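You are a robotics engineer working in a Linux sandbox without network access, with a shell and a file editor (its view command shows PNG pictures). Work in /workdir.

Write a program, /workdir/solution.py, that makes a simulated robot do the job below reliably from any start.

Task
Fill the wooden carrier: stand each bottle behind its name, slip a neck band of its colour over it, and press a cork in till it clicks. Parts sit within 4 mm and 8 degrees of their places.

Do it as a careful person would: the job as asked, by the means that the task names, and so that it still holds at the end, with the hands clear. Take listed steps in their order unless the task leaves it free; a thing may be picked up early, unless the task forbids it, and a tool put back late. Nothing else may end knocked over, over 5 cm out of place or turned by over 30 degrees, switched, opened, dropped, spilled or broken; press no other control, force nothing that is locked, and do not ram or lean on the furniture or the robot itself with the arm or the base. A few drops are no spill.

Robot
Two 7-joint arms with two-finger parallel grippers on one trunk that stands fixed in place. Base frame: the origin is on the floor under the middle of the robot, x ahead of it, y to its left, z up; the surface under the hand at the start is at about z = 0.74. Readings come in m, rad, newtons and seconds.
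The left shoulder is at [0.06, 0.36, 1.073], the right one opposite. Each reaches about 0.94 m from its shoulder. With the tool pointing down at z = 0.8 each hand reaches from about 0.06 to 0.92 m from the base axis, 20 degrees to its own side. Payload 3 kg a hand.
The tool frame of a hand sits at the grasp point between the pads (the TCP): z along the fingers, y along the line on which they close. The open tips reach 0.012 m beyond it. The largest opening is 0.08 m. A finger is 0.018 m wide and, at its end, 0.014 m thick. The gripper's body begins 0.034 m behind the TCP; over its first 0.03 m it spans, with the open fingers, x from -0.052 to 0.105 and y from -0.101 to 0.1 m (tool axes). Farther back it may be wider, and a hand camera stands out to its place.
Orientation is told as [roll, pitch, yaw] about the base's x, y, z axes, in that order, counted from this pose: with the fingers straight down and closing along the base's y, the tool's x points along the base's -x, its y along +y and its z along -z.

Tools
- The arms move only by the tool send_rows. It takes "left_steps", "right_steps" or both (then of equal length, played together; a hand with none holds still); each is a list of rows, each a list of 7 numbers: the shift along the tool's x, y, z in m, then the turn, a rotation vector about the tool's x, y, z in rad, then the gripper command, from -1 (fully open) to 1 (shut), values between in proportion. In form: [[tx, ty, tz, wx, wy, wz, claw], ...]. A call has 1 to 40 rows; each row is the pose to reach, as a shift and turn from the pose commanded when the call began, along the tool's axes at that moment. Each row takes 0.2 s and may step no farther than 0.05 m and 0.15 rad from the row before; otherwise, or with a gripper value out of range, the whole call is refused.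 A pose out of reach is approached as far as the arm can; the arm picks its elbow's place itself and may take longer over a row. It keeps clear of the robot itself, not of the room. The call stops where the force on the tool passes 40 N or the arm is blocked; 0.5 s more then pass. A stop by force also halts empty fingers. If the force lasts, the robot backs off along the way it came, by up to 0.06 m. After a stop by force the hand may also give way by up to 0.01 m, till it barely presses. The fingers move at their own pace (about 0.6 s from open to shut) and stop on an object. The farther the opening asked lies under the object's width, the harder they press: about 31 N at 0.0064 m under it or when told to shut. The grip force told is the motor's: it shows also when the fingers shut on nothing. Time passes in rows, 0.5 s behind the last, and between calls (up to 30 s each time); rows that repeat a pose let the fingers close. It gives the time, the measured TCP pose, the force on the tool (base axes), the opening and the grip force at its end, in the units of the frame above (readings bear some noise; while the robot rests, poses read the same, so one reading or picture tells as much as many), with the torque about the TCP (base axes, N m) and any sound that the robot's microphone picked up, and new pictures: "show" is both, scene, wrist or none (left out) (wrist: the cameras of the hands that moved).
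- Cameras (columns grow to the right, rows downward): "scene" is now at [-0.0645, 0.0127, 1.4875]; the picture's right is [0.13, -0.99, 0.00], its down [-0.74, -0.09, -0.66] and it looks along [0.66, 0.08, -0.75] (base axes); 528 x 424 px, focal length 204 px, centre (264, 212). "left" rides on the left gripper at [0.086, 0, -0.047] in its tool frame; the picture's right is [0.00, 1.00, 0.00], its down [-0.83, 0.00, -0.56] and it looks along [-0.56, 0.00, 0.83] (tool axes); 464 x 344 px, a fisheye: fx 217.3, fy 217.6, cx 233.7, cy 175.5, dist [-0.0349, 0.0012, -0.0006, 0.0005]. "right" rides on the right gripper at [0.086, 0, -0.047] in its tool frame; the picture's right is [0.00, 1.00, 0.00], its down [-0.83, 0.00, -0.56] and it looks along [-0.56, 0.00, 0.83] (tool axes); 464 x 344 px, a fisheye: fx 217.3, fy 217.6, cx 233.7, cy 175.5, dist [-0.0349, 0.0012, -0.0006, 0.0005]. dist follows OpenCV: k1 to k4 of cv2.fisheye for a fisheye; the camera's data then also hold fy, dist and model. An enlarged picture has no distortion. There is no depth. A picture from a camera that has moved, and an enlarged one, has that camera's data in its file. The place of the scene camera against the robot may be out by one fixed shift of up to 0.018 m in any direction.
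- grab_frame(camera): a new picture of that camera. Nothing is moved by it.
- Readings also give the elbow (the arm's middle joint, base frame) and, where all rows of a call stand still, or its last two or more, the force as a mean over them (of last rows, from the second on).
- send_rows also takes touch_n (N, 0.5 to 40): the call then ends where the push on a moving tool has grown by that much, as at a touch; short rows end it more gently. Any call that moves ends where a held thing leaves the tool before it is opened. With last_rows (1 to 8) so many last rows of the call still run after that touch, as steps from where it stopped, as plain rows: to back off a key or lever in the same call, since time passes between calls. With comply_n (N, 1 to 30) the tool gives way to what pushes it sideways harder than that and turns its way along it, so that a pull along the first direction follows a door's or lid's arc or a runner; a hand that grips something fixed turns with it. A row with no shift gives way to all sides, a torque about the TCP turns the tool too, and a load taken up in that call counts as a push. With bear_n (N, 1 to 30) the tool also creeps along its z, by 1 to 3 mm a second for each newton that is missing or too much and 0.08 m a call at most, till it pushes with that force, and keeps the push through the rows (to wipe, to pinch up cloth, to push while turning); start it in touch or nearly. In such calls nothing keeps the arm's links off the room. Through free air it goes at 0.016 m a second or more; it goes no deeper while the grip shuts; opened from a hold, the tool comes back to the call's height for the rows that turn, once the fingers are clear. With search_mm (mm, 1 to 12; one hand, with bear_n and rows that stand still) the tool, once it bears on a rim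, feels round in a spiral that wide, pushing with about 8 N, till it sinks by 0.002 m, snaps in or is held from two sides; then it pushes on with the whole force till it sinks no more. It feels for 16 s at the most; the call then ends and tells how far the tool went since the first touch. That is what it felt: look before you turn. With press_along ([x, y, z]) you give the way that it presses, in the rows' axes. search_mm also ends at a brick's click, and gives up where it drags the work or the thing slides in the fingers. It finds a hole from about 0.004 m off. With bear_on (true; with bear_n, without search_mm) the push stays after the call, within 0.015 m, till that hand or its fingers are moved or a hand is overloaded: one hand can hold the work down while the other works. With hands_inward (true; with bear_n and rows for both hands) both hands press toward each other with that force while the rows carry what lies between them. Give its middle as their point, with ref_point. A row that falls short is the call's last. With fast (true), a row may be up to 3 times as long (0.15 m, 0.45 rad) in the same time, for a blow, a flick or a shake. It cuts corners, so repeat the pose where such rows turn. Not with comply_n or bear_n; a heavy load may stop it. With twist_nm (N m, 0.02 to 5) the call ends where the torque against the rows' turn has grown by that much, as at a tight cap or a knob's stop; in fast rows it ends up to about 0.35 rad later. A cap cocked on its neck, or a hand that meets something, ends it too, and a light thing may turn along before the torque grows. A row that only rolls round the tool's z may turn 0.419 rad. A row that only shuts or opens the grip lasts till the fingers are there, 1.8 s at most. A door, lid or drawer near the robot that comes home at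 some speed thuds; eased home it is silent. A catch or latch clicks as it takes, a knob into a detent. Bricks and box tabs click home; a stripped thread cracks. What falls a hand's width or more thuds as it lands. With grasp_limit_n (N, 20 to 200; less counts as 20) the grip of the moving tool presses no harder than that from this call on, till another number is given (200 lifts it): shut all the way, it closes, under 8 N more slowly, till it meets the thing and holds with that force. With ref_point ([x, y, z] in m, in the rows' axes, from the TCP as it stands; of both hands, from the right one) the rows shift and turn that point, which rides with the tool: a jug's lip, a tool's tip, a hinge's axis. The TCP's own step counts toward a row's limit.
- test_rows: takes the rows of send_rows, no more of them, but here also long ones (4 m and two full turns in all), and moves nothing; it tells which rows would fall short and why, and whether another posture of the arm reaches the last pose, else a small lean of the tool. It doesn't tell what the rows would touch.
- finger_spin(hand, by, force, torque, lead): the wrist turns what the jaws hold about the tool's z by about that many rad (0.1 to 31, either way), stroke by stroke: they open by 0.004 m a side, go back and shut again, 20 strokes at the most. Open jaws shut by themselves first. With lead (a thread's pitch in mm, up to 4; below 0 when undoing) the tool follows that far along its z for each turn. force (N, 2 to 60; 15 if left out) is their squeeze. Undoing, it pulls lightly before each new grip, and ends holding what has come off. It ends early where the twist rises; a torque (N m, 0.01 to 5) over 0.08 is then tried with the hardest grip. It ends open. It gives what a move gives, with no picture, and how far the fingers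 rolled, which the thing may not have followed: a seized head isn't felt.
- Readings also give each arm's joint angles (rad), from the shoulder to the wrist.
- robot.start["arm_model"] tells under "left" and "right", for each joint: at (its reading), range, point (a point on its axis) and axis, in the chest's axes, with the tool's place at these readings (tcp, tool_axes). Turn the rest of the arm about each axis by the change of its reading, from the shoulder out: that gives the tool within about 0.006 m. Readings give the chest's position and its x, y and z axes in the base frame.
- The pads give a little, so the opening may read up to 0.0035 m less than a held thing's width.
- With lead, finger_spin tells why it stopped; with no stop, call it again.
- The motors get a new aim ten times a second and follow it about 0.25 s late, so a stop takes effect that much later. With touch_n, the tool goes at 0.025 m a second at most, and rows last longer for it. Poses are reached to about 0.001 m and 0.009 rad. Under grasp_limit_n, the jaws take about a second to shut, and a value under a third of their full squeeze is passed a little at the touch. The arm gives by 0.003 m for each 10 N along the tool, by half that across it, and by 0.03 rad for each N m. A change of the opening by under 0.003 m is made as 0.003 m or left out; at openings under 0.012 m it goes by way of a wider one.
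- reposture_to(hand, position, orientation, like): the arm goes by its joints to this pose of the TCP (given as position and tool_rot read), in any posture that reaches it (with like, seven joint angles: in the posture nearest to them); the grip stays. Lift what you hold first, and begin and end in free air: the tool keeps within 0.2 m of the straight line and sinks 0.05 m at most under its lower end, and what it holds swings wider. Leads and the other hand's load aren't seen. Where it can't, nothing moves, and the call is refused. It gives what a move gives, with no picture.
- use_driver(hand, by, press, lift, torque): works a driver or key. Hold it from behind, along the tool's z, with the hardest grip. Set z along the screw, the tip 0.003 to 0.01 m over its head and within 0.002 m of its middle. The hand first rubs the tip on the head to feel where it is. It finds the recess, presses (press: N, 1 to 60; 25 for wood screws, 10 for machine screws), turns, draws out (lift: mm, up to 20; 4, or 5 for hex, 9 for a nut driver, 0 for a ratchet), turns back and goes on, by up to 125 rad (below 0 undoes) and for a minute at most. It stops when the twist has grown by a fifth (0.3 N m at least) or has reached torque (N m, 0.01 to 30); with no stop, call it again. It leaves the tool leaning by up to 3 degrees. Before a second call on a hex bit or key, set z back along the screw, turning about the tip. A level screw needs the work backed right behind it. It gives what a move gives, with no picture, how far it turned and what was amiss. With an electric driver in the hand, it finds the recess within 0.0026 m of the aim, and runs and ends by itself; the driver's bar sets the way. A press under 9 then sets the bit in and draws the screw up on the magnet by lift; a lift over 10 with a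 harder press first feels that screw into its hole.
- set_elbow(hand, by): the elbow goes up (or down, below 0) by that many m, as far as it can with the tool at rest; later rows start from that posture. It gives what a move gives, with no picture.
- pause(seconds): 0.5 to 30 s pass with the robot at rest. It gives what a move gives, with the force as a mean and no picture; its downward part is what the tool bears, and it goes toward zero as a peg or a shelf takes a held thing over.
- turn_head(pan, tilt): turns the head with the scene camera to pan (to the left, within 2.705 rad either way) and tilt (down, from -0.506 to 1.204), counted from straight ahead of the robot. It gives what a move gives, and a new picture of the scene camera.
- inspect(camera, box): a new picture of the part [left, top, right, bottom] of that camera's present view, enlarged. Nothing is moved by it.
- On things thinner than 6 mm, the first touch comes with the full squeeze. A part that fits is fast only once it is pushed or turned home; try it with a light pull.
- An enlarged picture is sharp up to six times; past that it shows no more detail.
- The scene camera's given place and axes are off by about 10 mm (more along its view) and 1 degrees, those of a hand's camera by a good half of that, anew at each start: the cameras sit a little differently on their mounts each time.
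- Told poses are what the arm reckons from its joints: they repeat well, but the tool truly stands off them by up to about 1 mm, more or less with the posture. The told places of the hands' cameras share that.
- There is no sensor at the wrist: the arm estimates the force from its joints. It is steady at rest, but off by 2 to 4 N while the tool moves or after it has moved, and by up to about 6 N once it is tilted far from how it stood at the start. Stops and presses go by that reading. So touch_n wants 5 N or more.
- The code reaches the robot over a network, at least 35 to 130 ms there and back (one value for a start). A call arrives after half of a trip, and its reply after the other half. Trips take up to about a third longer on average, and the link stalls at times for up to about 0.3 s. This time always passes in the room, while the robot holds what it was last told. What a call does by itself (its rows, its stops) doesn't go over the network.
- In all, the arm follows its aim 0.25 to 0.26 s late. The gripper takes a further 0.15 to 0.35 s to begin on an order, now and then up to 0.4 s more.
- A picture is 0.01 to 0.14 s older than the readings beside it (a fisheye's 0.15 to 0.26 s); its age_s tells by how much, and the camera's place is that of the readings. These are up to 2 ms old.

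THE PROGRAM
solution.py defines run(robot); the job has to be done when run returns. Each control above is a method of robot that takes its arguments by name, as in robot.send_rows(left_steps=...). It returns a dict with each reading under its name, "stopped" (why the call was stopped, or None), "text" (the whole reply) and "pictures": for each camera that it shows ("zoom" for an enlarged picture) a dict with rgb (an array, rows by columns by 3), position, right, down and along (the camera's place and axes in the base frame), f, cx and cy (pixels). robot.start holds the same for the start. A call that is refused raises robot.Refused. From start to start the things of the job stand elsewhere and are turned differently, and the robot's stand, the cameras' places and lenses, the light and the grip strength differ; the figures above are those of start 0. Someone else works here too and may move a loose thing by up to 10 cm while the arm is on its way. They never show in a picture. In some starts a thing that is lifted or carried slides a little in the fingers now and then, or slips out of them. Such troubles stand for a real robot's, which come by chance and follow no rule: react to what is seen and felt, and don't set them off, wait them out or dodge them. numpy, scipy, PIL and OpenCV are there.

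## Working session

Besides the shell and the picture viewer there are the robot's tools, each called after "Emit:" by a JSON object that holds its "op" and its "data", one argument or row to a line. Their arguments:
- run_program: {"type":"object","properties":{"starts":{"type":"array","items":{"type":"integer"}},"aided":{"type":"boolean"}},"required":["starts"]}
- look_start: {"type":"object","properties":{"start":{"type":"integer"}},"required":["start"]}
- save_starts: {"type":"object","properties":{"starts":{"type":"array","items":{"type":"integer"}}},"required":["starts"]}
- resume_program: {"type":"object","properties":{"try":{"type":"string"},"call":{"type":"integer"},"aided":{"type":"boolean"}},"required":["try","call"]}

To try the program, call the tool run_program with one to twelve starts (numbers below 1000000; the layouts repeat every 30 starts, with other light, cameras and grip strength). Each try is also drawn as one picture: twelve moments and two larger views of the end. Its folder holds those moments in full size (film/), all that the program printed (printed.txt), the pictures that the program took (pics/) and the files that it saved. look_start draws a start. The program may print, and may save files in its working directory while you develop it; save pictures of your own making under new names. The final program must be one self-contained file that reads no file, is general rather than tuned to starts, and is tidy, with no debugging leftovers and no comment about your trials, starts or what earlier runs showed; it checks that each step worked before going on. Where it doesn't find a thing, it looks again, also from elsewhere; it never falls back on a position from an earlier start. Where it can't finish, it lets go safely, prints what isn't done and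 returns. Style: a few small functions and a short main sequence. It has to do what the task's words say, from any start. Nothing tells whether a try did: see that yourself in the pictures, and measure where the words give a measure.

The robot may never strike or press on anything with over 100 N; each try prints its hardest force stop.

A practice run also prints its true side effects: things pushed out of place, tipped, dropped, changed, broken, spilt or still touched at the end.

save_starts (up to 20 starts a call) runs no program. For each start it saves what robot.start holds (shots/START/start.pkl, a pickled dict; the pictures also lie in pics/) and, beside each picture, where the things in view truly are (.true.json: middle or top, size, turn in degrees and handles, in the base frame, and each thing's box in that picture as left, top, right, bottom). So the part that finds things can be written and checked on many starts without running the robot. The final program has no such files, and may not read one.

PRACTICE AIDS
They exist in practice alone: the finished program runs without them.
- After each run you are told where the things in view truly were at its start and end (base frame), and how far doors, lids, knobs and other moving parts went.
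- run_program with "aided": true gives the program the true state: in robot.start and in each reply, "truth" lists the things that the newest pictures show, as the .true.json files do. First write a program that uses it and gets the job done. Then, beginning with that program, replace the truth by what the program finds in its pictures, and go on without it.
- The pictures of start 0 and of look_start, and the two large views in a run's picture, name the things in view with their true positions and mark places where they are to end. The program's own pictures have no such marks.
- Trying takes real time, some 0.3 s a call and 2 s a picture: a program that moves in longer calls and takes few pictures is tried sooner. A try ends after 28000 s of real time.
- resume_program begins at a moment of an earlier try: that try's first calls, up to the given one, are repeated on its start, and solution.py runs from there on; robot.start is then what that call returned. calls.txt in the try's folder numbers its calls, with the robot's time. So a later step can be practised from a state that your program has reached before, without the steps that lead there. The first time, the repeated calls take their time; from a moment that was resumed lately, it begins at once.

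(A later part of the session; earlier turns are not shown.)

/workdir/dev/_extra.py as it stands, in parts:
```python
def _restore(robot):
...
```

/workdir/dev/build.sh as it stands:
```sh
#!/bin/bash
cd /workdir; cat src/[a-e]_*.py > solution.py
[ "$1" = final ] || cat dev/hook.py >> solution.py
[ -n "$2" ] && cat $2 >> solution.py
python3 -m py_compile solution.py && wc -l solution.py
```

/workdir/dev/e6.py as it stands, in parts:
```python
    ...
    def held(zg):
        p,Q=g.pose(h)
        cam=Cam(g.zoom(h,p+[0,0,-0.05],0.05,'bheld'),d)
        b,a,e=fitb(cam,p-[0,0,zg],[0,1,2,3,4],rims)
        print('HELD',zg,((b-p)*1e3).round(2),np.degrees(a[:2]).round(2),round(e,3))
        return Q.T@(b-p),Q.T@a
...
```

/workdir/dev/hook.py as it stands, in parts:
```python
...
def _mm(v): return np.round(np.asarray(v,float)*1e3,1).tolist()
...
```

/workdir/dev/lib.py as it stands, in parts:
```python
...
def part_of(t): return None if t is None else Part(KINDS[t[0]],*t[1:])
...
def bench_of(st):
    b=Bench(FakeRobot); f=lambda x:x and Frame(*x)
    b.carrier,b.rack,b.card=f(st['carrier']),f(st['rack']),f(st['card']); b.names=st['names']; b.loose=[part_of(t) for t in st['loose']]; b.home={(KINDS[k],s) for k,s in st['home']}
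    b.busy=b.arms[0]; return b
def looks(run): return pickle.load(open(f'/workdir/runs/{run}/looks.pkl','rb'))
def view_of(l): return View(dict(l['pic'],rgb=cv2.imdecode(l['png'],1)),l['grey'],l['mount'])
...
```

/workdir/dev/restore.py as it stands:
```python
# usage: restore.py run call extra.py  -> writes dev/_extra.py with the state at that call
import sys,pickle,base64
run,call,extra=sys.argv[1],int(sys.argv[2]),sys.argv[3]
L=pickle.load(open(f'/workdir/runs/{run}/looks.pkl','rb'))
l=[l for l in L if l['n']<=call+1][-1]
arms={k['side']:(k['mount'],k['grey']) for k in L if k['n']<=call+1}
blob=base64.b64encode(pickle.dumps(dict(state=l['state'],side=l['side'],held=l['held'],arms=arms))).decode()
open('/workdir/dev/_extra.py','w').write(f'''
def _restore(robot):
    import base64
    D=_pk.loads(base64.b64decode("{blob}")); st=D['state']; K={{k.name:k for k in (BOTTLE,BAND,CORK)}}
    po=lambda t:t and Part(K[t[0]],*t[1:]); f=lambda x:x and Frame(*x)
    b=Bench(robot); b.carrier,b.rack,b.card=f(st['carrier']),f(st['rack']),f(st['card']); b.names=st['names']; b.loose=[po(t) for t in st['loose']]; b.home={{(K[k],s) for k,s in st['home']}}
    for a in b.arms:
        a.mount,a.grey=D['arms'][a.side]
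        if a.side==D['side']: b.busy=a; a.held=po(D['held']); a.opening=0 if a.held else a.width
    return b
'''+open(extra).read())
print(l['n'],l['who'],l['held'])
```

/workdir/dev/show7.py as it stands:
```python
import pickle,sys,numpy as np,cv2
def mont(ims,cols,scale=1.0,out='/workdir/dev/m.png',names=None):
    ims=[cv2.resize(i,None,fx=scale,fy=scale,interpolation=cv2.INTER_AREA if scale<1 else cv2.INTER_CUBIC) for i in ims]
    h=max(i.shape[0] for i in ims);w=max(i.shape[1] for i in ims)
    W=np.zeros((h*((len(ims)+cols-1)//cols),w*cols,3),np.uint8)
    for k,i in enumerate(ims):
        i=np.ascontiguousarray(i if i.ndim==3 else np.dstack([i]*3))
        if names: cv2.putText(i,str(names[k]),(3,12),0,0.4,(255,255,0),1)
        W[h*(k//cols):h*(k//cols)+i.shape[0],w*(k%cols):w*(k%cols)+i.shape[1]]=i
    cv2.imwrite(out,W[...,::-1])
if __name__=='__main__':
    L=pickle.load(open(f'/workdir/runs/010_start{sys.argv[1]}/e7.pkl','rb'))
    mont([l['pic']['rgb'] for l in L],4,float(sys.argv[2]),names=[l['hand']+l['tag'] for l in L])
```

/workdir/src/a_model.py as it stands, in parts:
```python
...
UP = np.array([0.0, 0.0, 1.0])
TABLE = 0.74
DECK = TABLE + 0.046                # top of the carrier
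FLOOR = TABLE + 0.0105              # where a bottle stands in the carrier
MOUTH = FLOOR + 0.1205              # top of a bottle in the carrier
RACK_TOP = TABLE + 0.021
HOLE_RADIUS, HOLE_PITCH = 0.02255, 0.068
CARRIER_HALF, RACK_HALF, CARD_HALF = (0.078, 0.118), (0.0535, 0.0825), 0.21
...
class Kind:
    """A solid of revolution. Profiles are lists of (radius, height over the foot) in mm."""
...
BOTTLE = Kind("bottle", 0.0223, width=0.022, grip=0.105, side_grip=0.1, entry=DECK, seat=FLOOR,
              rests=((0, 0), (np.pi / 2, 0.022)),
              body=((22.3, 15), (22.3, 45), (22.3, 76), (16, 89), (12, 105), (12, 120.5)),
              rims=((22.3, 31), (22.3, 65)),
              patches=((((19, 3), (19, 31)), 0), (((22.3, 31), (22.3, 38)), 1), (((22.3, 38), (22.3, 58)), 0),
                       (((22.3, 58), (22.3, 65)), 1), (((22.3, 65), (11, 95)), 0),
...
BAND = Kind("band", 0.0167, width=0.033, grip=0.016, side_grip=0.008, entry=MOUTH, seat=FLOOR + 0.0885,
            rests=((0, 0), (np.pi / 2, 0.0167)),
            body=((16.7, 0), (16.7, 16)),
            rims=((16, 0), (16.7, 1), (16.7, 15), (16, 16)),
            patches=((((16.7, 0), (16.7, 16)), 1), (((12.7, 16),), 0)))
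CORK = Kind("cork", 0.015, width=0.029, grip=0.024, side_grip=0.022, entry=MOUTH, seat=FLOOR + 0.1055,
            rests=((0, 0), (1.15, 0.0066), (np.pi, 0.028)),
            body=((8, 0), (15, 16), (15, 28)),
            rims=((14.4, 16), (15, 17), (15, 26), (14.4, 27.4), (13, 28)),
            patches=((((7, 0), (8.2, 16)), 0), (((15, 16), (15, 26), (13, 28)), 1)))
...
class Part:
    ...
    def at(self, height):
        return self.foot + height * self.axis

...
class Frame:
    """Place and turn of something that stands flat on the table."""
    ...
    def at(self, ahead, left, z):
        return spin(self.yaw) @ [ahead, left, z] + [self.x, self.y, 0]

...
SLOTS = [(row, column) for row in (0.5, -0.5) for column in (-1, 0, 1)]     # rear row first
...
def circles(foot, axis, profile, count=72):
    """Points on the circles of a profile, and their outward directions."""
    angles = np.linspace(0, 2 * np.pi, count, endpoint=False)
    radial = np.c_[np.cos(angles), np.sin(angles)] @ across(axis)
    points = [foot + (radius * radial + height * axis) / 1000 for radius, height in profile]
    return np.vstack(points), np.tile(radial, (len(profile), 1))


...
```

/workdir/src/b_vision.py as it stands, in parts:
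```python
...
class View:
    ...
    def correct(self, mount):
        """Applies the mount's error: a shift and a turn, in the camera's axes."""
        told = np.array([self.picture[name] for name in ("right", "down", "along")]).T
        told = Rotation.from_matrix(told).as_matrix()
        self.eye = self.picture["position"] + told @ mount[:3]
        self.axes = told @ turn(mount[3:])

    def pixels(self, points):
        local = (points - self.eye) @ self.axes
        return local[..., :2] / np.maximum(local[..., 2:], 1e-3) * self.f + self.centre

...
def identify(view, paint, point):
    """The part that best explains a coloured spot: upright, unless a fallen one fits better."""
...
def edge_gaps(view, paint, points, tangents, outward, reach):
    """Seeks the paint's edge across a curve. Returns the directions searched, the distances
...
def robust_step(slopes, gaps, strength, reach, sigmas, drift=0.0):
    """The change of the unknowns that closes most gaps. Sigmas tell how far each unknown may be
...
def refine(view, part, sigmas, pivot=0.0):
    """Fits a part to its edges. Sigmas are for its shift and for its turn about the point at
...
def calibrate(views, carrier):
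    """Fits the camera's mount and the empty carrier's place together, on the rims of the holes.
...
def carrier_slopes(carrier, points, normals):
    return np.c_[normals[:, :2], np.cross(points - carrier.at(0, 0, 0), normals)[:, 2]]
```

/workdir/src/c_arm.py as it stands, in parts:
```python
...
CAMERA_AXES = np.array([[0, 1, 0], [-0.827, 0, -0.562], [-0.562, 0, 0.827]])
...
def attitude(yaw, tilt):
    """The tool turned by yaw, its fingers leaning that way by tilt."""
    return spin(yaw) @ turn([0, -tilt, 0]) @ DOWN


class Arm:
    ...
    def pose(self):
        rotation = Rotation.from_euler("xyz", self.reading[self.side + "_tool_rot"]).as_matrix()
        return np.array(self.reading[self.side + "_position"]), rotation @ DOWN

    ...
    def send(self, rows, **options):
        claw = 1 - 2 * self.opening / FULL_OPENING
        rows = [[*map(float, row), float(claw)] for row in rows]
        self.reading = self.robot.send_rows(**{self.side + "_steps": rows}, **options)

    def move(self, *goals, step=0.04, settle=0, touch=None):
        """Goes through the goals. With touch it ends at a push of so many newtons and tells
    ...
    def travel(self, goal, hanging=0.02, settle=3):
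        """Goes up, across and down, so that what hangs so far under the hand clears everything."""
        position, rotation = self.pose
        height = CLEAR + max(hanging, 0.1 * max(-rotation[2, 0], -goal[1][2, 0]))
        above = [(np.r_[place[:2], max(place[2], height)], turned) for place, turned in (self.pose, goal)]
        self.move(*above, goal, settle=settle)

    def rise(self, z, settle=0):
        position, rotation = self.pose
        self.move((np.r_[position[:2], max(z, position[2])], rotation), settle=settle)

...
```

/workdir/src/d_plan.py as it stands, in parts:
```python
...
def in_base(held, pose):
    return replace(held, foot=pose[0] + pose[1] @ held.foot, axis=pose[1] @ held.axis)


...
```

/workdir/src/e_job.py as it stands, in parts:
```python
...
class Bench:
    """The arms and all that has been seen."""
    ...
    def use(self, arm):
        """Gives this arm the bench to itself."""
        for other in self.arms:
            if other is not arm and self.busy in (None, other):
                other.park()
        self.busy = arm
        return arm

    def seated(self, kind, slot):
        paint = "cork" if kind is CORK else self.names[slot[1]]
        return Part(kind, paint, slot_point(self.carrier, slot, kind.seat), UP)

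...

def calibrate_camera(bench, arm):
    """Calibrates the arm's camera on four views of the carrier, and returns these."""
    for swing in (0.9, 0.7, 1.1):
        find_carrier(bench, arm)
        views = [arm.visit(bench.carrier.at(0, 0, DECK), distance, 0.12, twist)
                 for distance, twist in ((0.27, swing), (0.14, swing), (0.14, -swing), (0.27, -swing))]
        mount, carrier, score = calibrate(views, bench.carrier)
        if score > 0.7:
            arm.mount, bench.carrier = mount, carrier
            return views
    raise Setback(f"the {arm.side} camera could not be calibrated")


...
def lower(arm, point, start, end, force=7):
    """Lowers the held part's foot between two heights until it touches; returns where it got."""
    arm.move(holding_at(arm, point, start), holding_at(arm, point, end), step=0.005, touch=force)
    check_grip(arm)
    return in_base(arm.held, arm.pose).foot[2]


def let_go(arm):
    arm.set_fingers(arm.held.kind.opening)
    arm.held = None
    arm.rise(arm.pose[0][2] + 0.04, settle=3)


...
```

Emit:
{"op": "resume_program", "data": {
  "try": "014_start1",
  "call": 144
}}

```text
start 1: the program ran to its end; ended at 340 s after 55 calls; force stops 0; side effects: cb band quince is still touched; picture: runs/015_start1/film.png
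truly, at the start (base frame, m): wooden carrier middle [0.669, 0.093, 0.767], turned -86.0 degrees; cherry cordial bottle middle [0.649, 0.376, 0.8], turned -76.0 degrees; neck band middle [0.484, -0.037, 0.748], turned -94.0 degrees; cherry cordial bottle middle [0.505, 0.272, 0.8], turned -103.0 degrees; neck band middle [0.518, 0.127, 0.748], turned 105.0 degrees; quince cordial bottle middle [0.736, 0.393, 0.8], turned -53.0 degrees; neck band middle [0.545, 0.072, 0.748], turned -94.0 degrees; quince cordial bottle middle [0.615, 0.273, 0.8], turned -115.0 degrees; neck band middle [0.479, -0.164, 0.748], turned -93.0 degrees; mint cordial bottle middle [0.525, 0.345, 0.8], turned -63.0 degrees; neck band middle [0.437, 0.114, 0.748], turned -97.0 degrees; mint cordial bottle middle [0.741, 0.294, 0.8], turned -71.0 degrees; neck band middle [0.462, 0.028, 0.748], turned 177.0 degrees; cork stopper middle [0.567, -0.131, 0.754], turned -116.0 degrees; cork stopper middle [0.546, -0.242, 0.754], turned -11.0 degrees; cork stopper middle [0.836, -0.127, 0.754], turned 61.0 degrees
truly, at the end (base frame, m): wooden carrier middle [0.669, 0.093, 0.767], turned -86.0 degrees; cherry cordial bottle middle [0.697, 0.163, 0.811], turned -98.0 degrees; neck band middle [0.484, -0.037, 0.748], turned -94.0 degrees; cherry cordial bottle middle [0.631, 0.158, 0.811], turned -118.0 degrees; neck band middle [0.518, 0.127, 0.748], turned 105.0 degrees; quince cordial bottle middle [0.636, 0.09, 0.811], turned -75.0 degrees; neck band middle [0.545, 0.072, 0.748], turned -94.0 degrees; quince cordial bottle middle [0.703, 0.096, 0.812], turned -130.0 degrees; neck band middle [0.704, 0.095, 0.872], turned -70.0 degrees; mint cordial bottle middle [0.709, 0.027, 0.811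], turned -93.0 degrees; neck band middle [0.71, 0.027, 0.847], turned -97.0 degrees; mint cordial bottle middle [0.641, 0.023, 0.811], turned -94.0 degrees; neck band middle [0.462, 0.028, 0.748], turned 177.0 degrees; cork stopper middle [0.567, -0.131, 0.754], turned -116.0 degrees; cork stopper middle [0.546, -0.242, 0.754], turned -11.0 degrees; cork stopper middle [0.836, -0.127, 0.754], turned 61.0 degrees
[-0.0, -0.6] [0.4, -0.7] z 0.5 ('F', [-0.6, 0.7, -0.1], 'T', [-0.18, 0.47, -0.14])
[0.7, -0.1] [1.6, -0.7] z -7.1 False
[-1.0, -0.6] [-1.2, -0.4] z 1.1 ('F', [-0.7, -0.9, -1.5], 'T', [0.02, 0.51, 0.01])
[-0.4, 1.0] [0.7, 0.7] z -7.2 False
[-0.4, -1.3] [-0.6, -1.4] z 1.0 ('F', [-1.4, -0.2, 0.0], 'T', [0.03, 0.5, 0.05])
[1.9, -0.4] [2.1, -0.1] z -6.6 False
[-2.2, -0.2] [-2.2, -0.1] z 1.1 ('F', [2.0, 1.2, -0.9], 'T', [0.22, 0.09, -0.16])
[-0.2, 2.4] [-0.6, 2.1] z 1.2 ('F', [0.2, -0.0, -1.5], 'T', [-0.11, 0.21, -0.07])
[-0.0, -1.6] [0.6, -2.6] z -7.1 False
[1.4, 1.1] [1.4, 1.7] z -6.7 False
[-1.2, 1.5] [-1.4, 1.5] z 1.3 ('F', [-0.2, 0.6, -1.9], 'T', [-0.06, 0.38, -0.13])
[-1.6, -1.9] [-1.5, -1.4] z 1.0 ('F', [-0.7, 1.0, -0.2], 'T', [0.09, 0.26, -0.13])
[1.6, -1.4] [1.4, -2.1] z -7.8 False
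[3.5, -1.3] [2.8, -0.0] z -7.0 False
[-3.1, -0.3] [-3.4, -0.3] z 1.2 ('F', [-0.8, 0.2, -2.1], 'T', [0.13, 0.25, 0.01])
[-0.1, 2.4] [-0.6, 2.1] z 1.4 ('F', [0.1, 0.8, -0.3], 'T', [0.13, 0.21, -0.05])
[-0.2, -3.6] [-0.7, -3.0] z 1.1 ('F', [-0.9, 1.3, -2.0], 'T', [0.2, 0.33, -0.0])
[0.5, -0.6] [-0.3, -0.0] z -6.6 False
```

```bash
cd /workdir/dev; ls ../shots | tr '\n' ' '; cat > v8.py <<'E'
from lib import *
def truth(s):
    T={}
    for f in glob.glob(f'/workdir/shots/{s}/pics/*.true.json'):
        for t in json.load(open(f))['things']: T[tuple(t['centre'])]=t['name']
    return T
for run in sys.argv[1:]:
    s=int(run.split('start')[1]); T=truth(s); C=np.array(list(T)); R={}
    for l in looks(run):
        who='take' if l['who'][0]=='take' else l['who'][1]
        if who not in('take','confirm'): continue
        b=bench_of(l['state']); q=min(b.loose,key=lambda p:np.linalg.norm(p.middle-l['point'])); v=view_of(l); p=identify(v,q.paint,l['point'])
        d=(p.foot-C)[:,:2]; d=d[np.argmin(np.linalg.norm(d,axis=1))]
        if np.linalg.norm(d)<.005: Q=l['pose'][1]; R.setdefault((p.kind.name,who),[]).append(np.r_[d,0]@Q*1e3)
    print(s,*['%s/%s%s'%(k[0][:2],k[1][0],np.mean(v,0)[:2].round(1)) for k,v in sorted(R.items())])
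E
python3 v8.py 014_start{1,2,3,10,15,17}
```

```text
0 1 10 11 12 13 14 15 16 17 18 19 2 3 4 5 6 7 8 9 1 ba/c[ 0.5 -0.1] ba/t[ 1.3 -0.1] bo/c[-0.2  0.3] bo/t[0.2 0.3] co/c[ 0.4 -0.2] co/t[ 0.1 -0.3]
2 ba/c[ 1.  -0.1] ba/t[ 1.8 -0.2] bo/c[0.5 0.2] bo/t[0.7 0.1] co/c[1.4 0.1] co/t[1.5 0.2]
3 ba/c[-0.   0.2] ba/t[0.7 0.3] bo/c[-0.7  0.4] bo/t[-0.4  0.5] co/c[0.6 0.7] co/t[0.8 0.7]
10 ba/c[ 0.2 -0.8] ba/t[ 0.6 -0.6] bo/c[ 0.1 -0.3] bo/t[ 0.1 -0.4]
15 ba/c[0.6 1.3] ba/t[1. 1.] bo/c[-0.8  1.4] bo/t[-0.5  1.1]
17 ba/c[-0.5 -0.7] ba/t[ 0.1 -0.4] bo/c[-0.6 -0.9] bo/t[-0.4 -0.9]/workdir/src/b_vision.py:120: RuntimeWarning: invalid value encountered in divide
  weights = (inside / max(inside.sum(), 1) - halo / halo.sum()).astype(np.float32)
```

```bash
cd /workdir/dev; cat > v9.py <<'E'
from lib import *
ims=[]
for s in (1,2,3,10,15,17):
    L=looks('014_start%d'%s); l=[l for l in L if l['who'][0]=='measure_held' and l['held'][0]=='band'][2]
    v=view_of(l); im=np.clip(v.picture['rgb']*(150/l['grey'].mean()),0,255).astype(np.uint8); im=cv2.resize(im,None,fx=3,fy=3,interpolation=cv2.INTER_CUBIC)
    pts=np.array([(x,sd*(0.0163+o),z) for sd in(1,-1) for o in np.linspace(0,0.014,15) for x,z in((.009,.012),(.009,-.005),(-.009,-.005))])
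    px=v.pixels(l['pose'][0]+pts@l['pose'][1].T)
    for u in px: cv2.circle(im,tuple(np.round(u*3+1).astype(int).tolist()),1,(0,255,255),-1)
    c=px[:45].mean(0).astype(int)*3; ims.append(im[max(c[1]-230,0):c[1]+230,c[0]-220:c[0]+220])
    print(s,(l['mount']*1e3).round(1),round(v.f))
mont(ims,3,1)
E
python3 v9.py
```

```text
1 [ 1.4 -1.7  1.3  7.   0.7 -2.4] 480
2 [ 4.8  1.4 -7.8 10.4  8.5 -0.1] 475
3 [ 4.8 -0.8  0.6  5.   4.6 -5.2] 476
10 [-1.8  5.  -6.5 -5.5 10.9 -3.7] 473
15 [ 0.8 -5.2  5.2  4.6 -0.5  3.8] 477
17 [-2.6  3.2 -6.4 12.4  4.8  1.2] 473
```

View /workdir/dev/m.png

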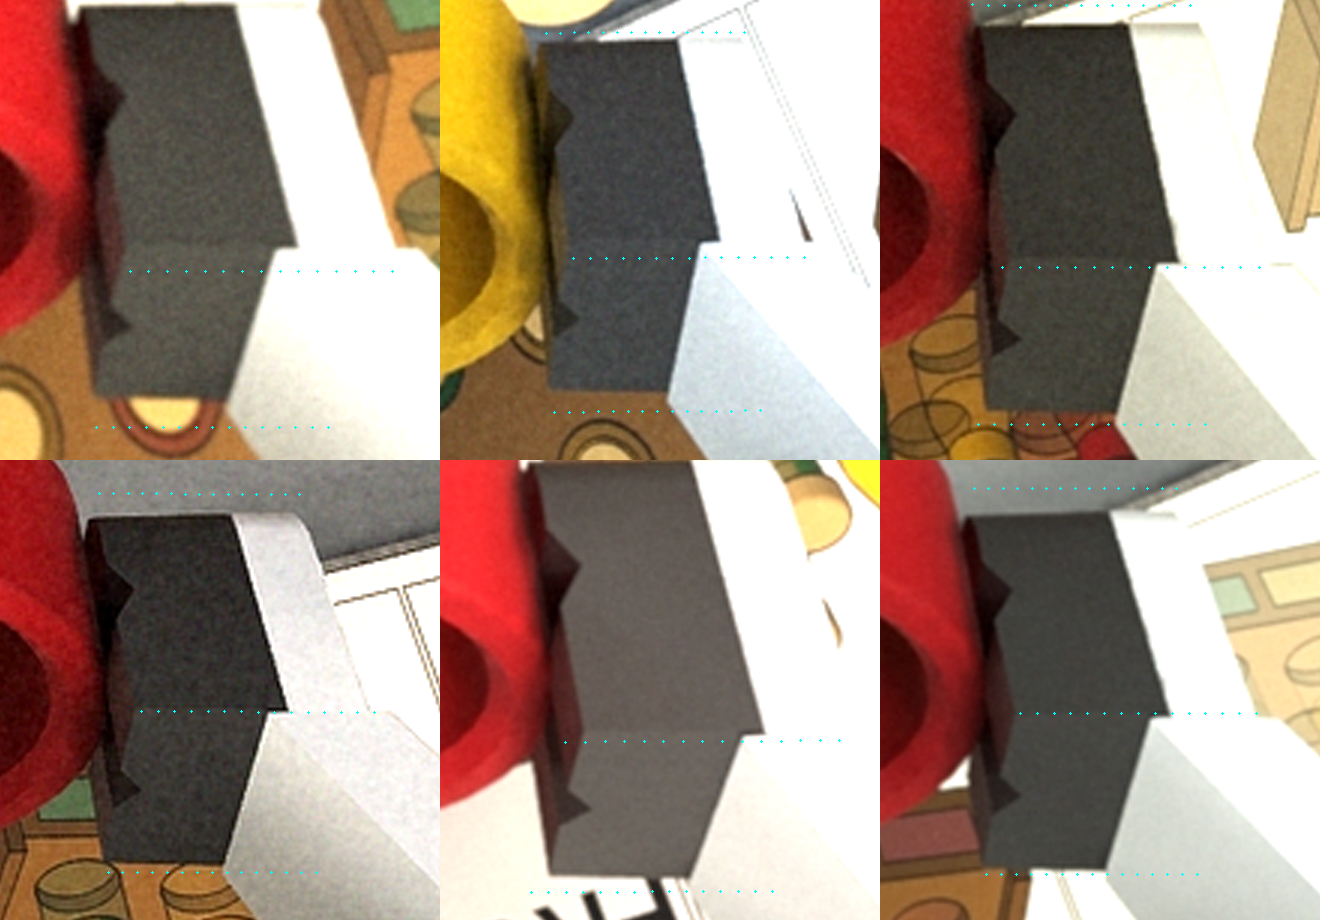

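```bash
cd /workdir/dev; cat > v10.py <<'E'
from lib import *
import lib
def cal2(views,carrier,mount):
    k=0;dr=0; sig=[.005]*3+[.01]*3+[.02,.02,.1,.02,.001]
    for reach in (.002,.001,.001,.001):
        F=[]
        for v,slot in product(views,SLOTS):
            v.correct(mount); c=carrier.at(slot[0]*HOLE_PITCH*(1+k),slot[1]*HOLE_PITCH*(1+k),DECK)
            pts,rad=circles(c,UP,[((HOLE_RADIUS+dr)*1000,0)],60); n,g,st=edge_gaps(v,'wood',pts,np.cross(UP,rad),-rad,reach)
            F.append(np.c_[-n@v.axes,-np.cross(pts-v.eye,n)@v.axes,carrier_slopes(carrier,pts,n),n@(c-carrier.at(0,0,DECK)),np.sum(n*rad,1),g,st])
        *S,g,st=np.vstack(F).T; ch=robust_step(np.transpose(S),g,st,reach,sig,np.r_[mount,0,0,0,k,dr])
        mount=mount+ch[:6]; carrier=Frame(*ch[6:9]+astuple(carrier)); k+=ch[9]; dr+=ch[10]
    return mount,k,dr,np.median(np.abs(g-np.transpose(S)@ch))
for s in (1,2,3,10,15,17):
    L=looks('014_start%d'%s)
    for side in('left','right'):
        cal=[view_of(l) for l in L if l['side']==side and 'calibrate_camera'==l['who'][1]]
        m0,c,_=calibrate(cal,Frame(*L[25]['state']['carrier'])); m,k,dr,res=cal2(cal,c,m0)
        tool=lambda m:(CAMERA_AXES.T@m[:3]*1e3).round(1)
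        print(s,side,tool(m0),(m0[3:]*1e3).round(1),'->',tool(m),(m[3:]*1e3).round(1),'pitch %.2f r %.2f res %.2f'%(68*(1+k),22.55+dr*1e3,res*1e3))
E
python3 v10.py
```

```text
1 left [0.7 1.4 2. ] [ 7.   0.7 -2.5] -> [0.8 1.4 1.9] [ 7.   0.8 -2.2] pitch 68.09 r 22.55 res 0.13
1 right [ 0.6 -1.1  2.1] [-14.3  -1.   -0.9] -> [ 0.8 -1.2  1.9] [-14.5  -0.6  -1.1] pitch 67.99 r 22.68 res 0.10
2 left [ 3.2  4.8 -7.2] [10.4  8.5 -0.1] -> [ 3.3  4.8 -7.3] [10.3  8.4 -0.3] pitch 67.98 r 22.64 res 0.08
2 right [  8.7 -10.1  -4.3] [-2.  -6.3 -0.6] -> [  9.1 -10.1  -4.8] [-2.3 -6.3 -1.2] pitch 68.17 r 22.67 res 0.11
3 left [0.3 4.8 0.9] [ 5.   4.6 -5.2] -> [0.1 4.8 1.1] [ 5.2  4.7 -5.5] pitch 67.83 r 22.59 res 0.10
3 right [ 5.1 -2.6 -3. ] [ 3.4  4.1 -1. ] -> [ 5.1 -2.6 -3.1] [ 3.3  4.2 -0.9] pitch 67.99 r 22.63 res 0.09
10 left [-0.4 -1.8 -8.2] [-5.5 10.8 -3.7] -> [-0.2 -1.8 -8.6] [-5.8 11.  -3.4] pitch 68.05 r 22.77 res 0.07
10 right [-2.  -4.7  1.1] [ 3.7  2.4 -4.4] -> [-2.  -4.8  1.2] [ 3.6  2.6 -4.7] pitch 67.98 r 22.53 res 0.13
15 left [1.4 0.8 7.2] [ 4.6 -0.5  3.8] -> [1.7 0.8 6.8] [ 4.5 -0.6  2.9] pitch 68.18 r 22.67 res 0.12
15 right [-9.6 -4.1 -5.6] [-1.8 -1.3 -4.5] -> [-9.5 -4.1 -5.7] [-1.8 -1.4 -4.5] pitch 68.00 r 22.66 res 0.09
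17 left [ 0.9 -2.6 -7.1] [12.4  4.8  1.2] -> [ 1.1 -2.7 -7.2] [12.4  5.   0.8] pitch 68.05 r 22.62 res 0.13
17 right [2.7 2.8 3.1] [-6.9  1.  -5.5] -> [3.2 2.9 2.7] [-7.6  0.5 -4.8] pitch 68.09 r 22.81 res 0.09
```

```bash
cd /workdir/dev; cat > v11.py <<'E'
from lib import *
ims=[]
for s,who,kind in ((10,'take',BAND),(10,'measure_held',BAND),(2,'take',CORK),(2,'measure_held',CORK)):
    L=looks('014_start%d'%s); C=[]
    for l in L:
        if l['who'][0]!=who: continue
        v=view_of(l)
        if who=='take':
            b=bench_of(l['state']); q=min(b.loose,key=lambda p:np.linalg.norm(p.middle-l['point']))
            if q.kind is kind and q.paint in('yellow','cork'): p=identify(v,q.paint,l['point']); break
        elif l['held'][0]==kind.name and l['held'][1] in('yellow','cork'): p=in_base(part_of(l['held']),l['pose']); break
    im=np.clip(v.picture['rgb']*(110/l['grey'].mean()),0,255).astype(np.uint8); im=cv2.resize(im,None,fx=3,fy=3,interpolation=cv2.INTER_CUBIC)
    prof=((16.7,0),(16.7,16),(13.5,16)) if kind is BAND else ((15,16),(15,26),(13,28),(7,0))
    for u in v.pixels(circles(p.foot,p.axis,prof,90)[0]): cv2.circle(im,tuple(np.round(u*3+1).astype(int).tolist()),1,(255,0,255),-1)
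    c=(v.pixels(p.middle)*3).astype(int); ims.append(im[max(c[1]-340,0):c[1]+300,c[0]-320:c[0]+320])
mont(ims,2,1)
E
python3 v11.py
```

```text
(no output)
```

View /workdir/dev/m.png

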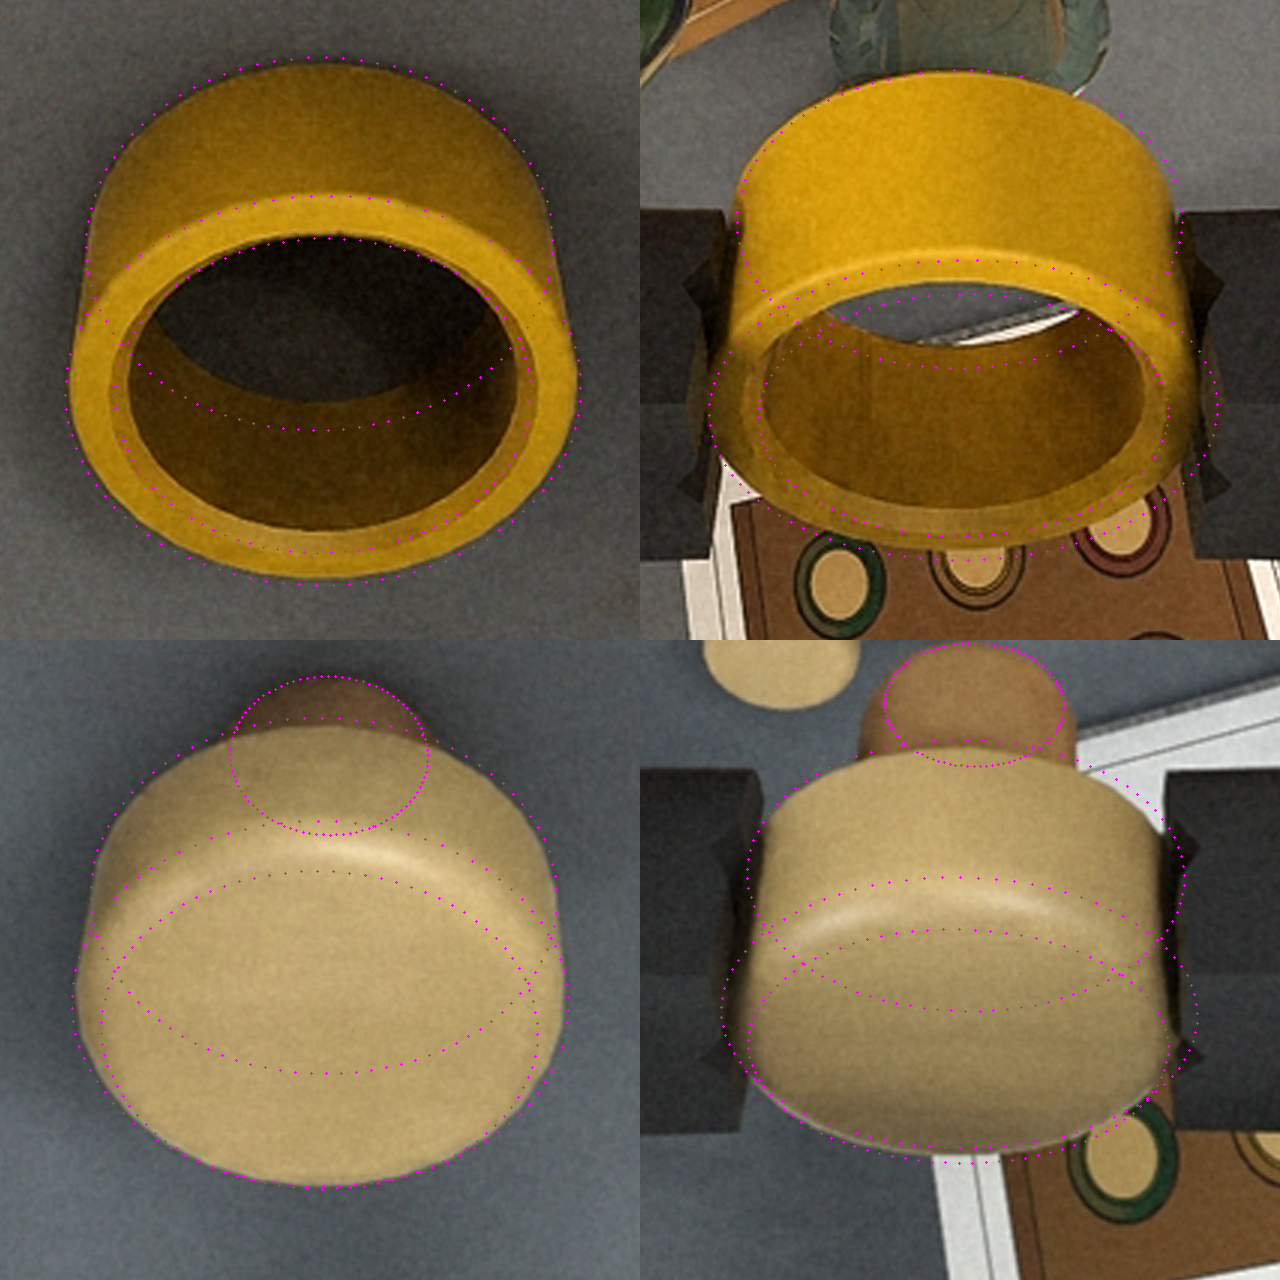

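```bash
cd /workdir; cat > dev/e10.py <<'E'
def _run(robot):
    b=Bench(robot); L,R=b.arms; calibrate_camera(b,b.use(L)); c=b.carrier
    L.opening=0; rot=attitude(c.yaw,0)
    def touch(p,z,name):
        L.travel((np.r_[p[:2],z+0.012+0.007],rot),settle=1); zs=[]
        for k in range(2):
            L.move((np.r_[p[:2],z+0.012-0.012],rot),step=0.002,touch=6); zs.append(_mm(L.pose[0][2]-0.012)); L.rise(z+0.017,settle=1)
        L.send([np.zeros(6)]*12,bear_n=8,bear_on=True); zs.append(_mm(L.pose[0][2]-0.012)); L.rise(z+0.017,settle=1)
        print(name,zs)
    touch(c.at(0,0.034,0),DECK,'deck'); touch(c.at(0,-0.034,0),DECK,'deck'); touch(c.at(-0.034,0,0),FLOOR+.008,'floor(palm?)') if 0 else None
    touch(np.array([0.40,0.25,0]),TABLE,'table')
    L.rise(0.95)
    R.opening=0; b.use(R); L=R; touch(c.at(0,-0.034,0),DECK,'deck R');  touch(np.array([0.66,-0.32,0]),TABLE,'table R'); L.rise(.95)
E
dev/build.sh dev dev/e10.py
```

```text
1123 solution.py
```

Emit:
{"op": "run_program", "data": {
  "starts": [1]
}}

```text
start 1: the program ran to its end; ended at 100 s after 49 calls; force stops 0; side effects: none; picture: runs/016_start1/film.png
truly, at the start (base frame, m): wooden carrier middle [0.669, 0.093, 0.767], turned -86.0 degrees; cherry cordial bottle middle [0.649, 0.376, 0.8], turned -76.0 degrees; neck band middle [0.484, -0.037, 0.748], turned -94.0 degrees; cherry cordial bottle middle [0.505, 0.272, 0.8], turned -103.0 degrees; neck band middle [0.518, 0.127, 0.748], turned 105.0 degrees; quince cordial bottle middle [0.736, 0.393, 0.8], turned -53.0 degrees; neck band middle [0.545, 0.072, 0.748], turned -94.0 degrees; quince cordial bottle middle [0.615, 0.273, 0.8], turned -115.0 degrees; neck band middle [0.479, -0.164, 0.748], turned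 -93.0 degrees; mint cordial bottle middle [0.525, 0.345, 0.8], turned -63.0 degrees; neck band middle [0.437, 0.114, 0.748], turned -97.0 degrees; mint cordial bottle middle [0.741, 0.294, 0.8], turned -71.0 degrees; neck band middle [0.462, 0.028, 0.748], turned 177.0 degrees; cork stopper middle [0.567, -0.131, 0.754], turned -116.0 degrees; cork stopper middle [0.546, -0.242, 0.754], turned -11.0 degrees; cork stopper middle [0.836, -0.127, 0.754], turned 61.0 degrees
truly, at the end (base frame, m): wooden carrier middle [0.669, 0.093, 0.767], turned -86.0 degrees; cherry cordial bottle middle [0.649, 0.376, 0.8], turned -76.0 degrees; neck band middle [0.484, -0.037, 0.748], turned -94.0 degrees; cherry cordial bottle middle [0.505, 0.272, 0.8], turned -103.0 degrees; neck band middle [0.518, 0.127, 0.748], turned 105.0 degrees; quince cordial bottle middle [0.736, 0.393, 0.8], turned -53.0 degrees; neck band middle [0.545, 0.072, 0.748], turned -94.0 degrees; quince cordial bottle middle [0.615, 0.273, 0.8], turned -115.0 degrees; neck band middle [0.479, -0.164, 0.748], turned -93.0 degrees; mint cordial bottle middle [0.525, 0.345, 0.8], turned -63.0 degrees; neck band middle [0.437, 0.114, 0.748], turned -97.0 degrees; mint cordial bottle middle [0.741, 0.294, 0.8], turned -71.0 degrees; neck band middle [0.462, 0.028, 0.748], turned 177.0 degrees; cork stopper middle [0.567, -0.131, 0.754], turned -116.0 degrees; cork stopper middle [0.546, -0.242, 0.754], turned -11.0 degrees; cork stopper middle [0.836, -0.127, 0.754], turned 61.0 degrees
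deck [787.6, 787.6, 787.4]
deck [787.6, 787.4, 787.2]
table [740.1, 740.4, 740.7]
deck R [787.7, 788.0, 787.6]
table R [740.8, 741.0, 740.6]
```

```bash
cd /workdir; python3 - <<'E'
p='src/a_model.py'; s=open(p).read()
s=s.replace("DECK = TABLE + 0.046 ","DECK = TABLE + 0.047 ").replace("FLOOR = TABLE + 0.0105 ","FLOOR = TABLE + 0.011  ").replace("HOLE_RADIUS, HOLE_PITCH = 0.02255","HOLE_RADIUS, HOLE_PITCH = 0.02265")
a=s.index("              rims=((22.3, 31)"); b=s.index("CORK = Kind")
s=s[:a]+'''              rims=((22.3, 32), (22.3, 66)),
              patches=((((19, 3), (19, 32)), 0), (((22.3, 32), (22.3, 39)), 1), (((22.3, 39), (22.3, 59)), 0),
                       (((22.3, 59), (22.3, 66)), 1), (((22.3, 66), (11, 96)), 0),
                       (((17, 66), (17, 73), (9, 86)), 1)))
BAND = Kind("band", 0.017, width=0.033, grip=0.016, side_grip=0.008, entry=MOUTH, seat=FLOOR + 0.088,
            rests=((0, 0), (np.pi / 2, 0.017)),
            body=((17, 0), (17, 16)),
            rims=((16.2, 0), (16.9, 1), (16.9, 15), (16.2, 16)),
            patches=((((16.9, 0), (16.9, 16)), 1), (((12.8, 16),), 0)))
'''+s[b:]
s=s.replace("seat=FLOOR + 0.1055","seat=FLOOR + 0.105")
open(p,'w').write(s)
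p='src/b_vision.py'; s=open(p).read()
s=s.replace("halo / halo.sum()","halo / max(halo.sum(), 1)")
open(p,'w').write(s)
E
cat >> dev/lib.py <<'E'
def recal(L):
    for side in('left','right'):
        cal=[view_of(l) for l in L if l['side']==side and 'calibrate_camera'==l['who'][1]]
        m=calibrate(cal,Frame(*L[25]['state']['carrier']))[0]
        for l in L:
            if l['side']==side: l['mount']=m
    return L
E
cd dev; cat > v8.py <<'E'
from lib import *
def truth(s):
    T={}
    for f in glob.glob(f'/workdir/shots/{s}/pics/*.true.json'):
        for t in json.load(open(f))['things']: T[tuple(t['centre'])]=t['name']
    return T
for run in sys.argv[1:]:
    s=int(run.split('start')[1]); T=truth(s); C=np.array(list(T)); R={}
    for l in recal(looks(run)):
        who='take' if l['who'][0]=='take' else l['who'][1]
        if l['who'][0]=='measure_held' and l['held'][0]!='cork':
            v=view_of(l); h=part_of(l['held']); pose=l['pose']; v.eye, v.axes = (v.eye - pose[0]) @ pose[1], pose[1].T @ v.axes
            f=refine(v,h,(.005,.005,.005,.05,.05,1e-6),h.kind.grip); R.setdefault((h.kind.name,'held'),[]).append(np.r_[(f.at(h.kind.grip)-h.at(h.kind.grip))*1e3,np.degrees(f.axis-h.axis)[0]])
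        if who not in('take','confirm'): continue
        b=bench_of(l['state']); q=min(b.loose,key=lambda p:np.linalg.norm(p.middle-l['point'])); v=view_of(l); p=identify(v,q.paint,l['point'])
        d=(p.foot-C)[:,:2]; d=d[np.argmin(np.linalg.norm(d,axis=1))]
        if np.linalg.norm(d)<.005: Q=l['pose'][1]; R.setdefault((p.kind.name,who),[]).append(np.r_[(np.r_[d,0]@Q*1e3)[0],refine(v,p,(.005,.005,.01,1e-6,1e-6,1e-6)).foot[2]*1e3-740])
    print(s,*['%s/%s%s'%(k[0][:2],k[1][0],np.mean(v,0).round(1)) for k,v in sorted(R.items())])
E
python3 v8.py 014_start{1,2,3,10,15,17}
```

```text
1 ba/c[-0.1  0.5] ba/h[-0.5 -0.1 -0.3  0.1] ba/t[0.3 0.5] bo/c[-0.2  1.2] bo/h[-0.3 -0.2  0.1 -0.2] bo/t[0.2 0.6] co/c[-0.3 -1.6] co/t[-0.5 -0.6]
2 ba/c[ 0.5 -0. ] ba/h[-0.6 -0.3 -0.3  0.2] ba/t[0.8 0.4] bo/c[0.4 0.6] bo/h[-0.1 -0.2  0.2 -0.1] bo/t[0.8 0.2] co/c[ 0.8 -3.1] co/t[ 0.7 -0.8]
3 ba/c[-0.6  0.2] ba/h[-0.5  0.4 -0.3  0. ] ba/t[-0.3  0.4] bo/c[-0.7  1.4] bo/h[-0.2  0.3  0.2 -0.2] bo/t[-0.4  0.1] co/c[ 0.  -2.1] co/t[ 0.3 -0.9]
10 ba/c[-0.4 -0. ] ba/h[-0.6 -0.7 -0.3  0.1] ba/t[-0.3  0.3] bo/c[0.  0.7] bo/h[-0.5 -0.6  0.  -0.1] bo/t[0.1 0.1]
15 ba/c[-0.   0.3] ba/h[-0.4  1.3 -0.3  0. ] ba/t[-0.1  0.7] bo/c[-0.8  1.7] bo/h[-0.   1.1 -0.1 -0.4] bo/t[-0.5  0.9]
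17 ba/c[-1.   0.2] ba/h[-0.7 -0.3 -0.2  0.1] ba/t[-0.8  0.6] bo/c[-0.7  2.2] bo/h[-0.4 -0.6  0.1 -0.1] bo/t[-0.4  0.9]
```

```bash
cd /workdir; cat > dev/e11.py <<'E'
def _run(robot):
    b=_restore(robot); arm=b.busy; kind=arm.held.kind; slot=SLOTS[0]
    P=[]
    for k in range(12):
        s=1 if k%2 else -1
        arm.send([[0,0,s*0.005*i,0,0,0] for i in (1,2,3)],**({'touch_n':7} if k>5 else {})); P.append(_mm(arm.pose[0]))
    print(P)
    t=b.seated(BOTTLE,slot).foot+[0.0002,0,0]
    print('over',_mm(lower(arm,t,kind.entry+0.005,kind.seat-0.003)-kind.seat))
    for f in (14,17,19,21,23,25,28,30):
        arm.send([np.zeros(6)]*8,bear_n=f); d=arm.reading
        print(f,_mm(arm.pose[0]),d['left_ft_force'],d.get('heard'),d['stopped'],[l for l in d['text'].split('\n') if 'push' in l or 'bear' in l or 'mean' in l])
    let_go(arm)
E
python3 dev/restore.py 014_start10 208 dev/e11.py; dev/build.sh dev dev/_extra.py
```

```text
209 ['measure_held', 'line_up', 'insert'] ('cork', 'cork', array([-0.00034764,  0.        ,  0.02340113]), array([-0.002   ,  0.      , -0.999996]), np.float64(0.9342630402608929))
1133 solution.py
```

Emit:
{"op": "resume_program", "data": {
  "try": "014_start10",
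  "call": 207
}}

```text
start 10: the program ran to its end; ended at 426 s after 23 calls; force stops 0; side effects: none; picture: runs/017_start10/film.png
truly, at the start (base frame, m): wooden carrier middle [0.69, 0.192, 0.767], turned -87.0 degrees; cherry cordial bottle middle [0.704, 0.477, 0.8], turned -68.0 degrees; neck band middle [0.585, -0.019, 0.748], turned -106.0 degrees; cherry cordial bottle middle [0.621, 0.372, 0.8], turned -123.0 degrees; neck band middle [0.555, 0.26, 0.748], turned -90.0 degrees; quince cordial bottle middle [0.845, 0.369, 0.8], turned -87.0 degrees; neck band middle [0.568, 0.175, 0.748], turned -81.0 degrees; quince cordial bottle middle [0.71, 0.356, 0.8], turned -95.0 degrees; neck band middle [0.522, -0.05, 0.748], turned 173.0 degrees; mint cordial bottle middle [0.524, 0.405, 0.8], turned -70.0 degrees; neck band middle [0.534, 0.33, 0.748], turned -150.0 degrees; mint cordial bottle middle [0.783, 0.39, 0.8], turned -89.0 degrees; neck band middle [0.555, 0.068, 0.748], turned -89.0 degrees; cork stopper middle [0.456, 0.323, 0.754], turned -12.0 degrees; cork stopper middle [0.832, 0.24, 0.754], turned -137.0 degrees; cork stopper middle [0.721, -0.18, 0.754], turned -144.0 degrees
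truly, at the end (base frame, m): wooden carrier middle [0.691, 0.192, 0.767], turned -87.0 degrees; cherry cordial bottle middle [0.653, 0.257, 0.811], turned -83.0 degrees; neck band middle [0.654, 0.256, 0.847], turned -83.0 degrees; cherry cordial bottle middle [0.721, 0.262, 0.811], turned -123.0 degrees; neck band middle [0.723, 0.261, 0.847], turned -104.0 degrees; quince cordial bottle middle [0.657, 0.19, 0.811], turned -102.0 degrees; neck band middle [0.659, 0.189, 0.847], turned -110.0 degrees; quince cordial bottle middle [0.725, 0.195, 0.811], turned -118.0 degrees; neck band middle [0.726, 0.194, 0.847], turned -180.0 degrees; mint cordial bottle middle [0.729, 0.125, 0.811], turned -98.0 degrees; neck band middle [0.73, 0.127, 0.847], turned -171.0 degrees; mint cordial bottle middle [0.66, 0.122, 0.811], turned -104.0 degrees; neck band middle [0.658, 0.123, 0.847], turned -111.0 degrees; cork stopper middle [0.456, 0.323, 0.754], turned -12.0 degrees; cork stopper middle [0.832, 0.24, 0.754], turned -137.0 degrees; cork stopper middle [0.721, -0.18, 0.754], turned -144.0 degrees
[[729.7, 125.1, 927.2], [729.4, 125.5, 912.3], [729.6, 125.3, 927.4], [729.7, 125.3, 912.6], [729.6, 125.2, 927.3], [729.8, 125.3, 912.2], [729.9, 125.1, 927.2], [729.8, 125.3, 911.9], [729.9, 125.2, 927.3], [730.0, 125.3, 912.4], [729.9, 125.3, 927.5], [729.5, 125.5, 912.5]]
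over 0.9
14 [730.6, 125.7, 880.3] [-2.7, 0.8, 13.5] None None ['left_mean force: [-2.56, 1.54, 12.41]', 'right_mean force: [0.42, 1.05, -0.87]']
17 [731.0, 125.5, 880.3] [-3.5, 1.0, 16.4] None None ['left_mean force: [-3.25, 1.01, 16.47]', 'right_mean force: [0.44, 1.04, -0.9]']
19 [731.1, 125.2, 880.1] [-3.9, 1.6, 18.1] None None ['left_mean force: [-3.9, 1.45, 18.65]', 'right_mean force: [0.45, 1.04, -0.86]']
21 [730.9, 125.3, 879.9] [-3.6, 2.1, 20.8] None None ['left_mean force: [-3.74, 2.12, 20.59]', 'right_mean force: [0.46, 1.07, -0.83]']
23 [731.5, 124.9, 879.9] [-5.1, 2.8, 22.5] None None ['left_mean force: [-5.02, 2.85, 22.44]', 'right_mean force: [0.44, 1.09, -0.82]']
25 [731.2, 124.5, 879.2] [-6.2, 2.8, 24.3] snap None ['left_mean force: [-5.22, 2.7, 24.21]', 'right_mean force: [0.46, 1.08, -0.83]']
28 [731.2, 124.5, 878.1] [-4.7, 2.7, 27.1] None None ['left_mean force: [-5.11, 2.64, 27.07]', 'right_mean force: [0.47, 1.06, -0.82]']
30 [731.4, 124.6, 875.6] [-5.6, 3.2, 28.7] None None ['left_mean force: [-5.09, 3.05, 28.59]', 'right_mean force: [0.46, 1.09, -0.81]']
CRASH <run_path>.Setback: the left arm was stopped on its way
```

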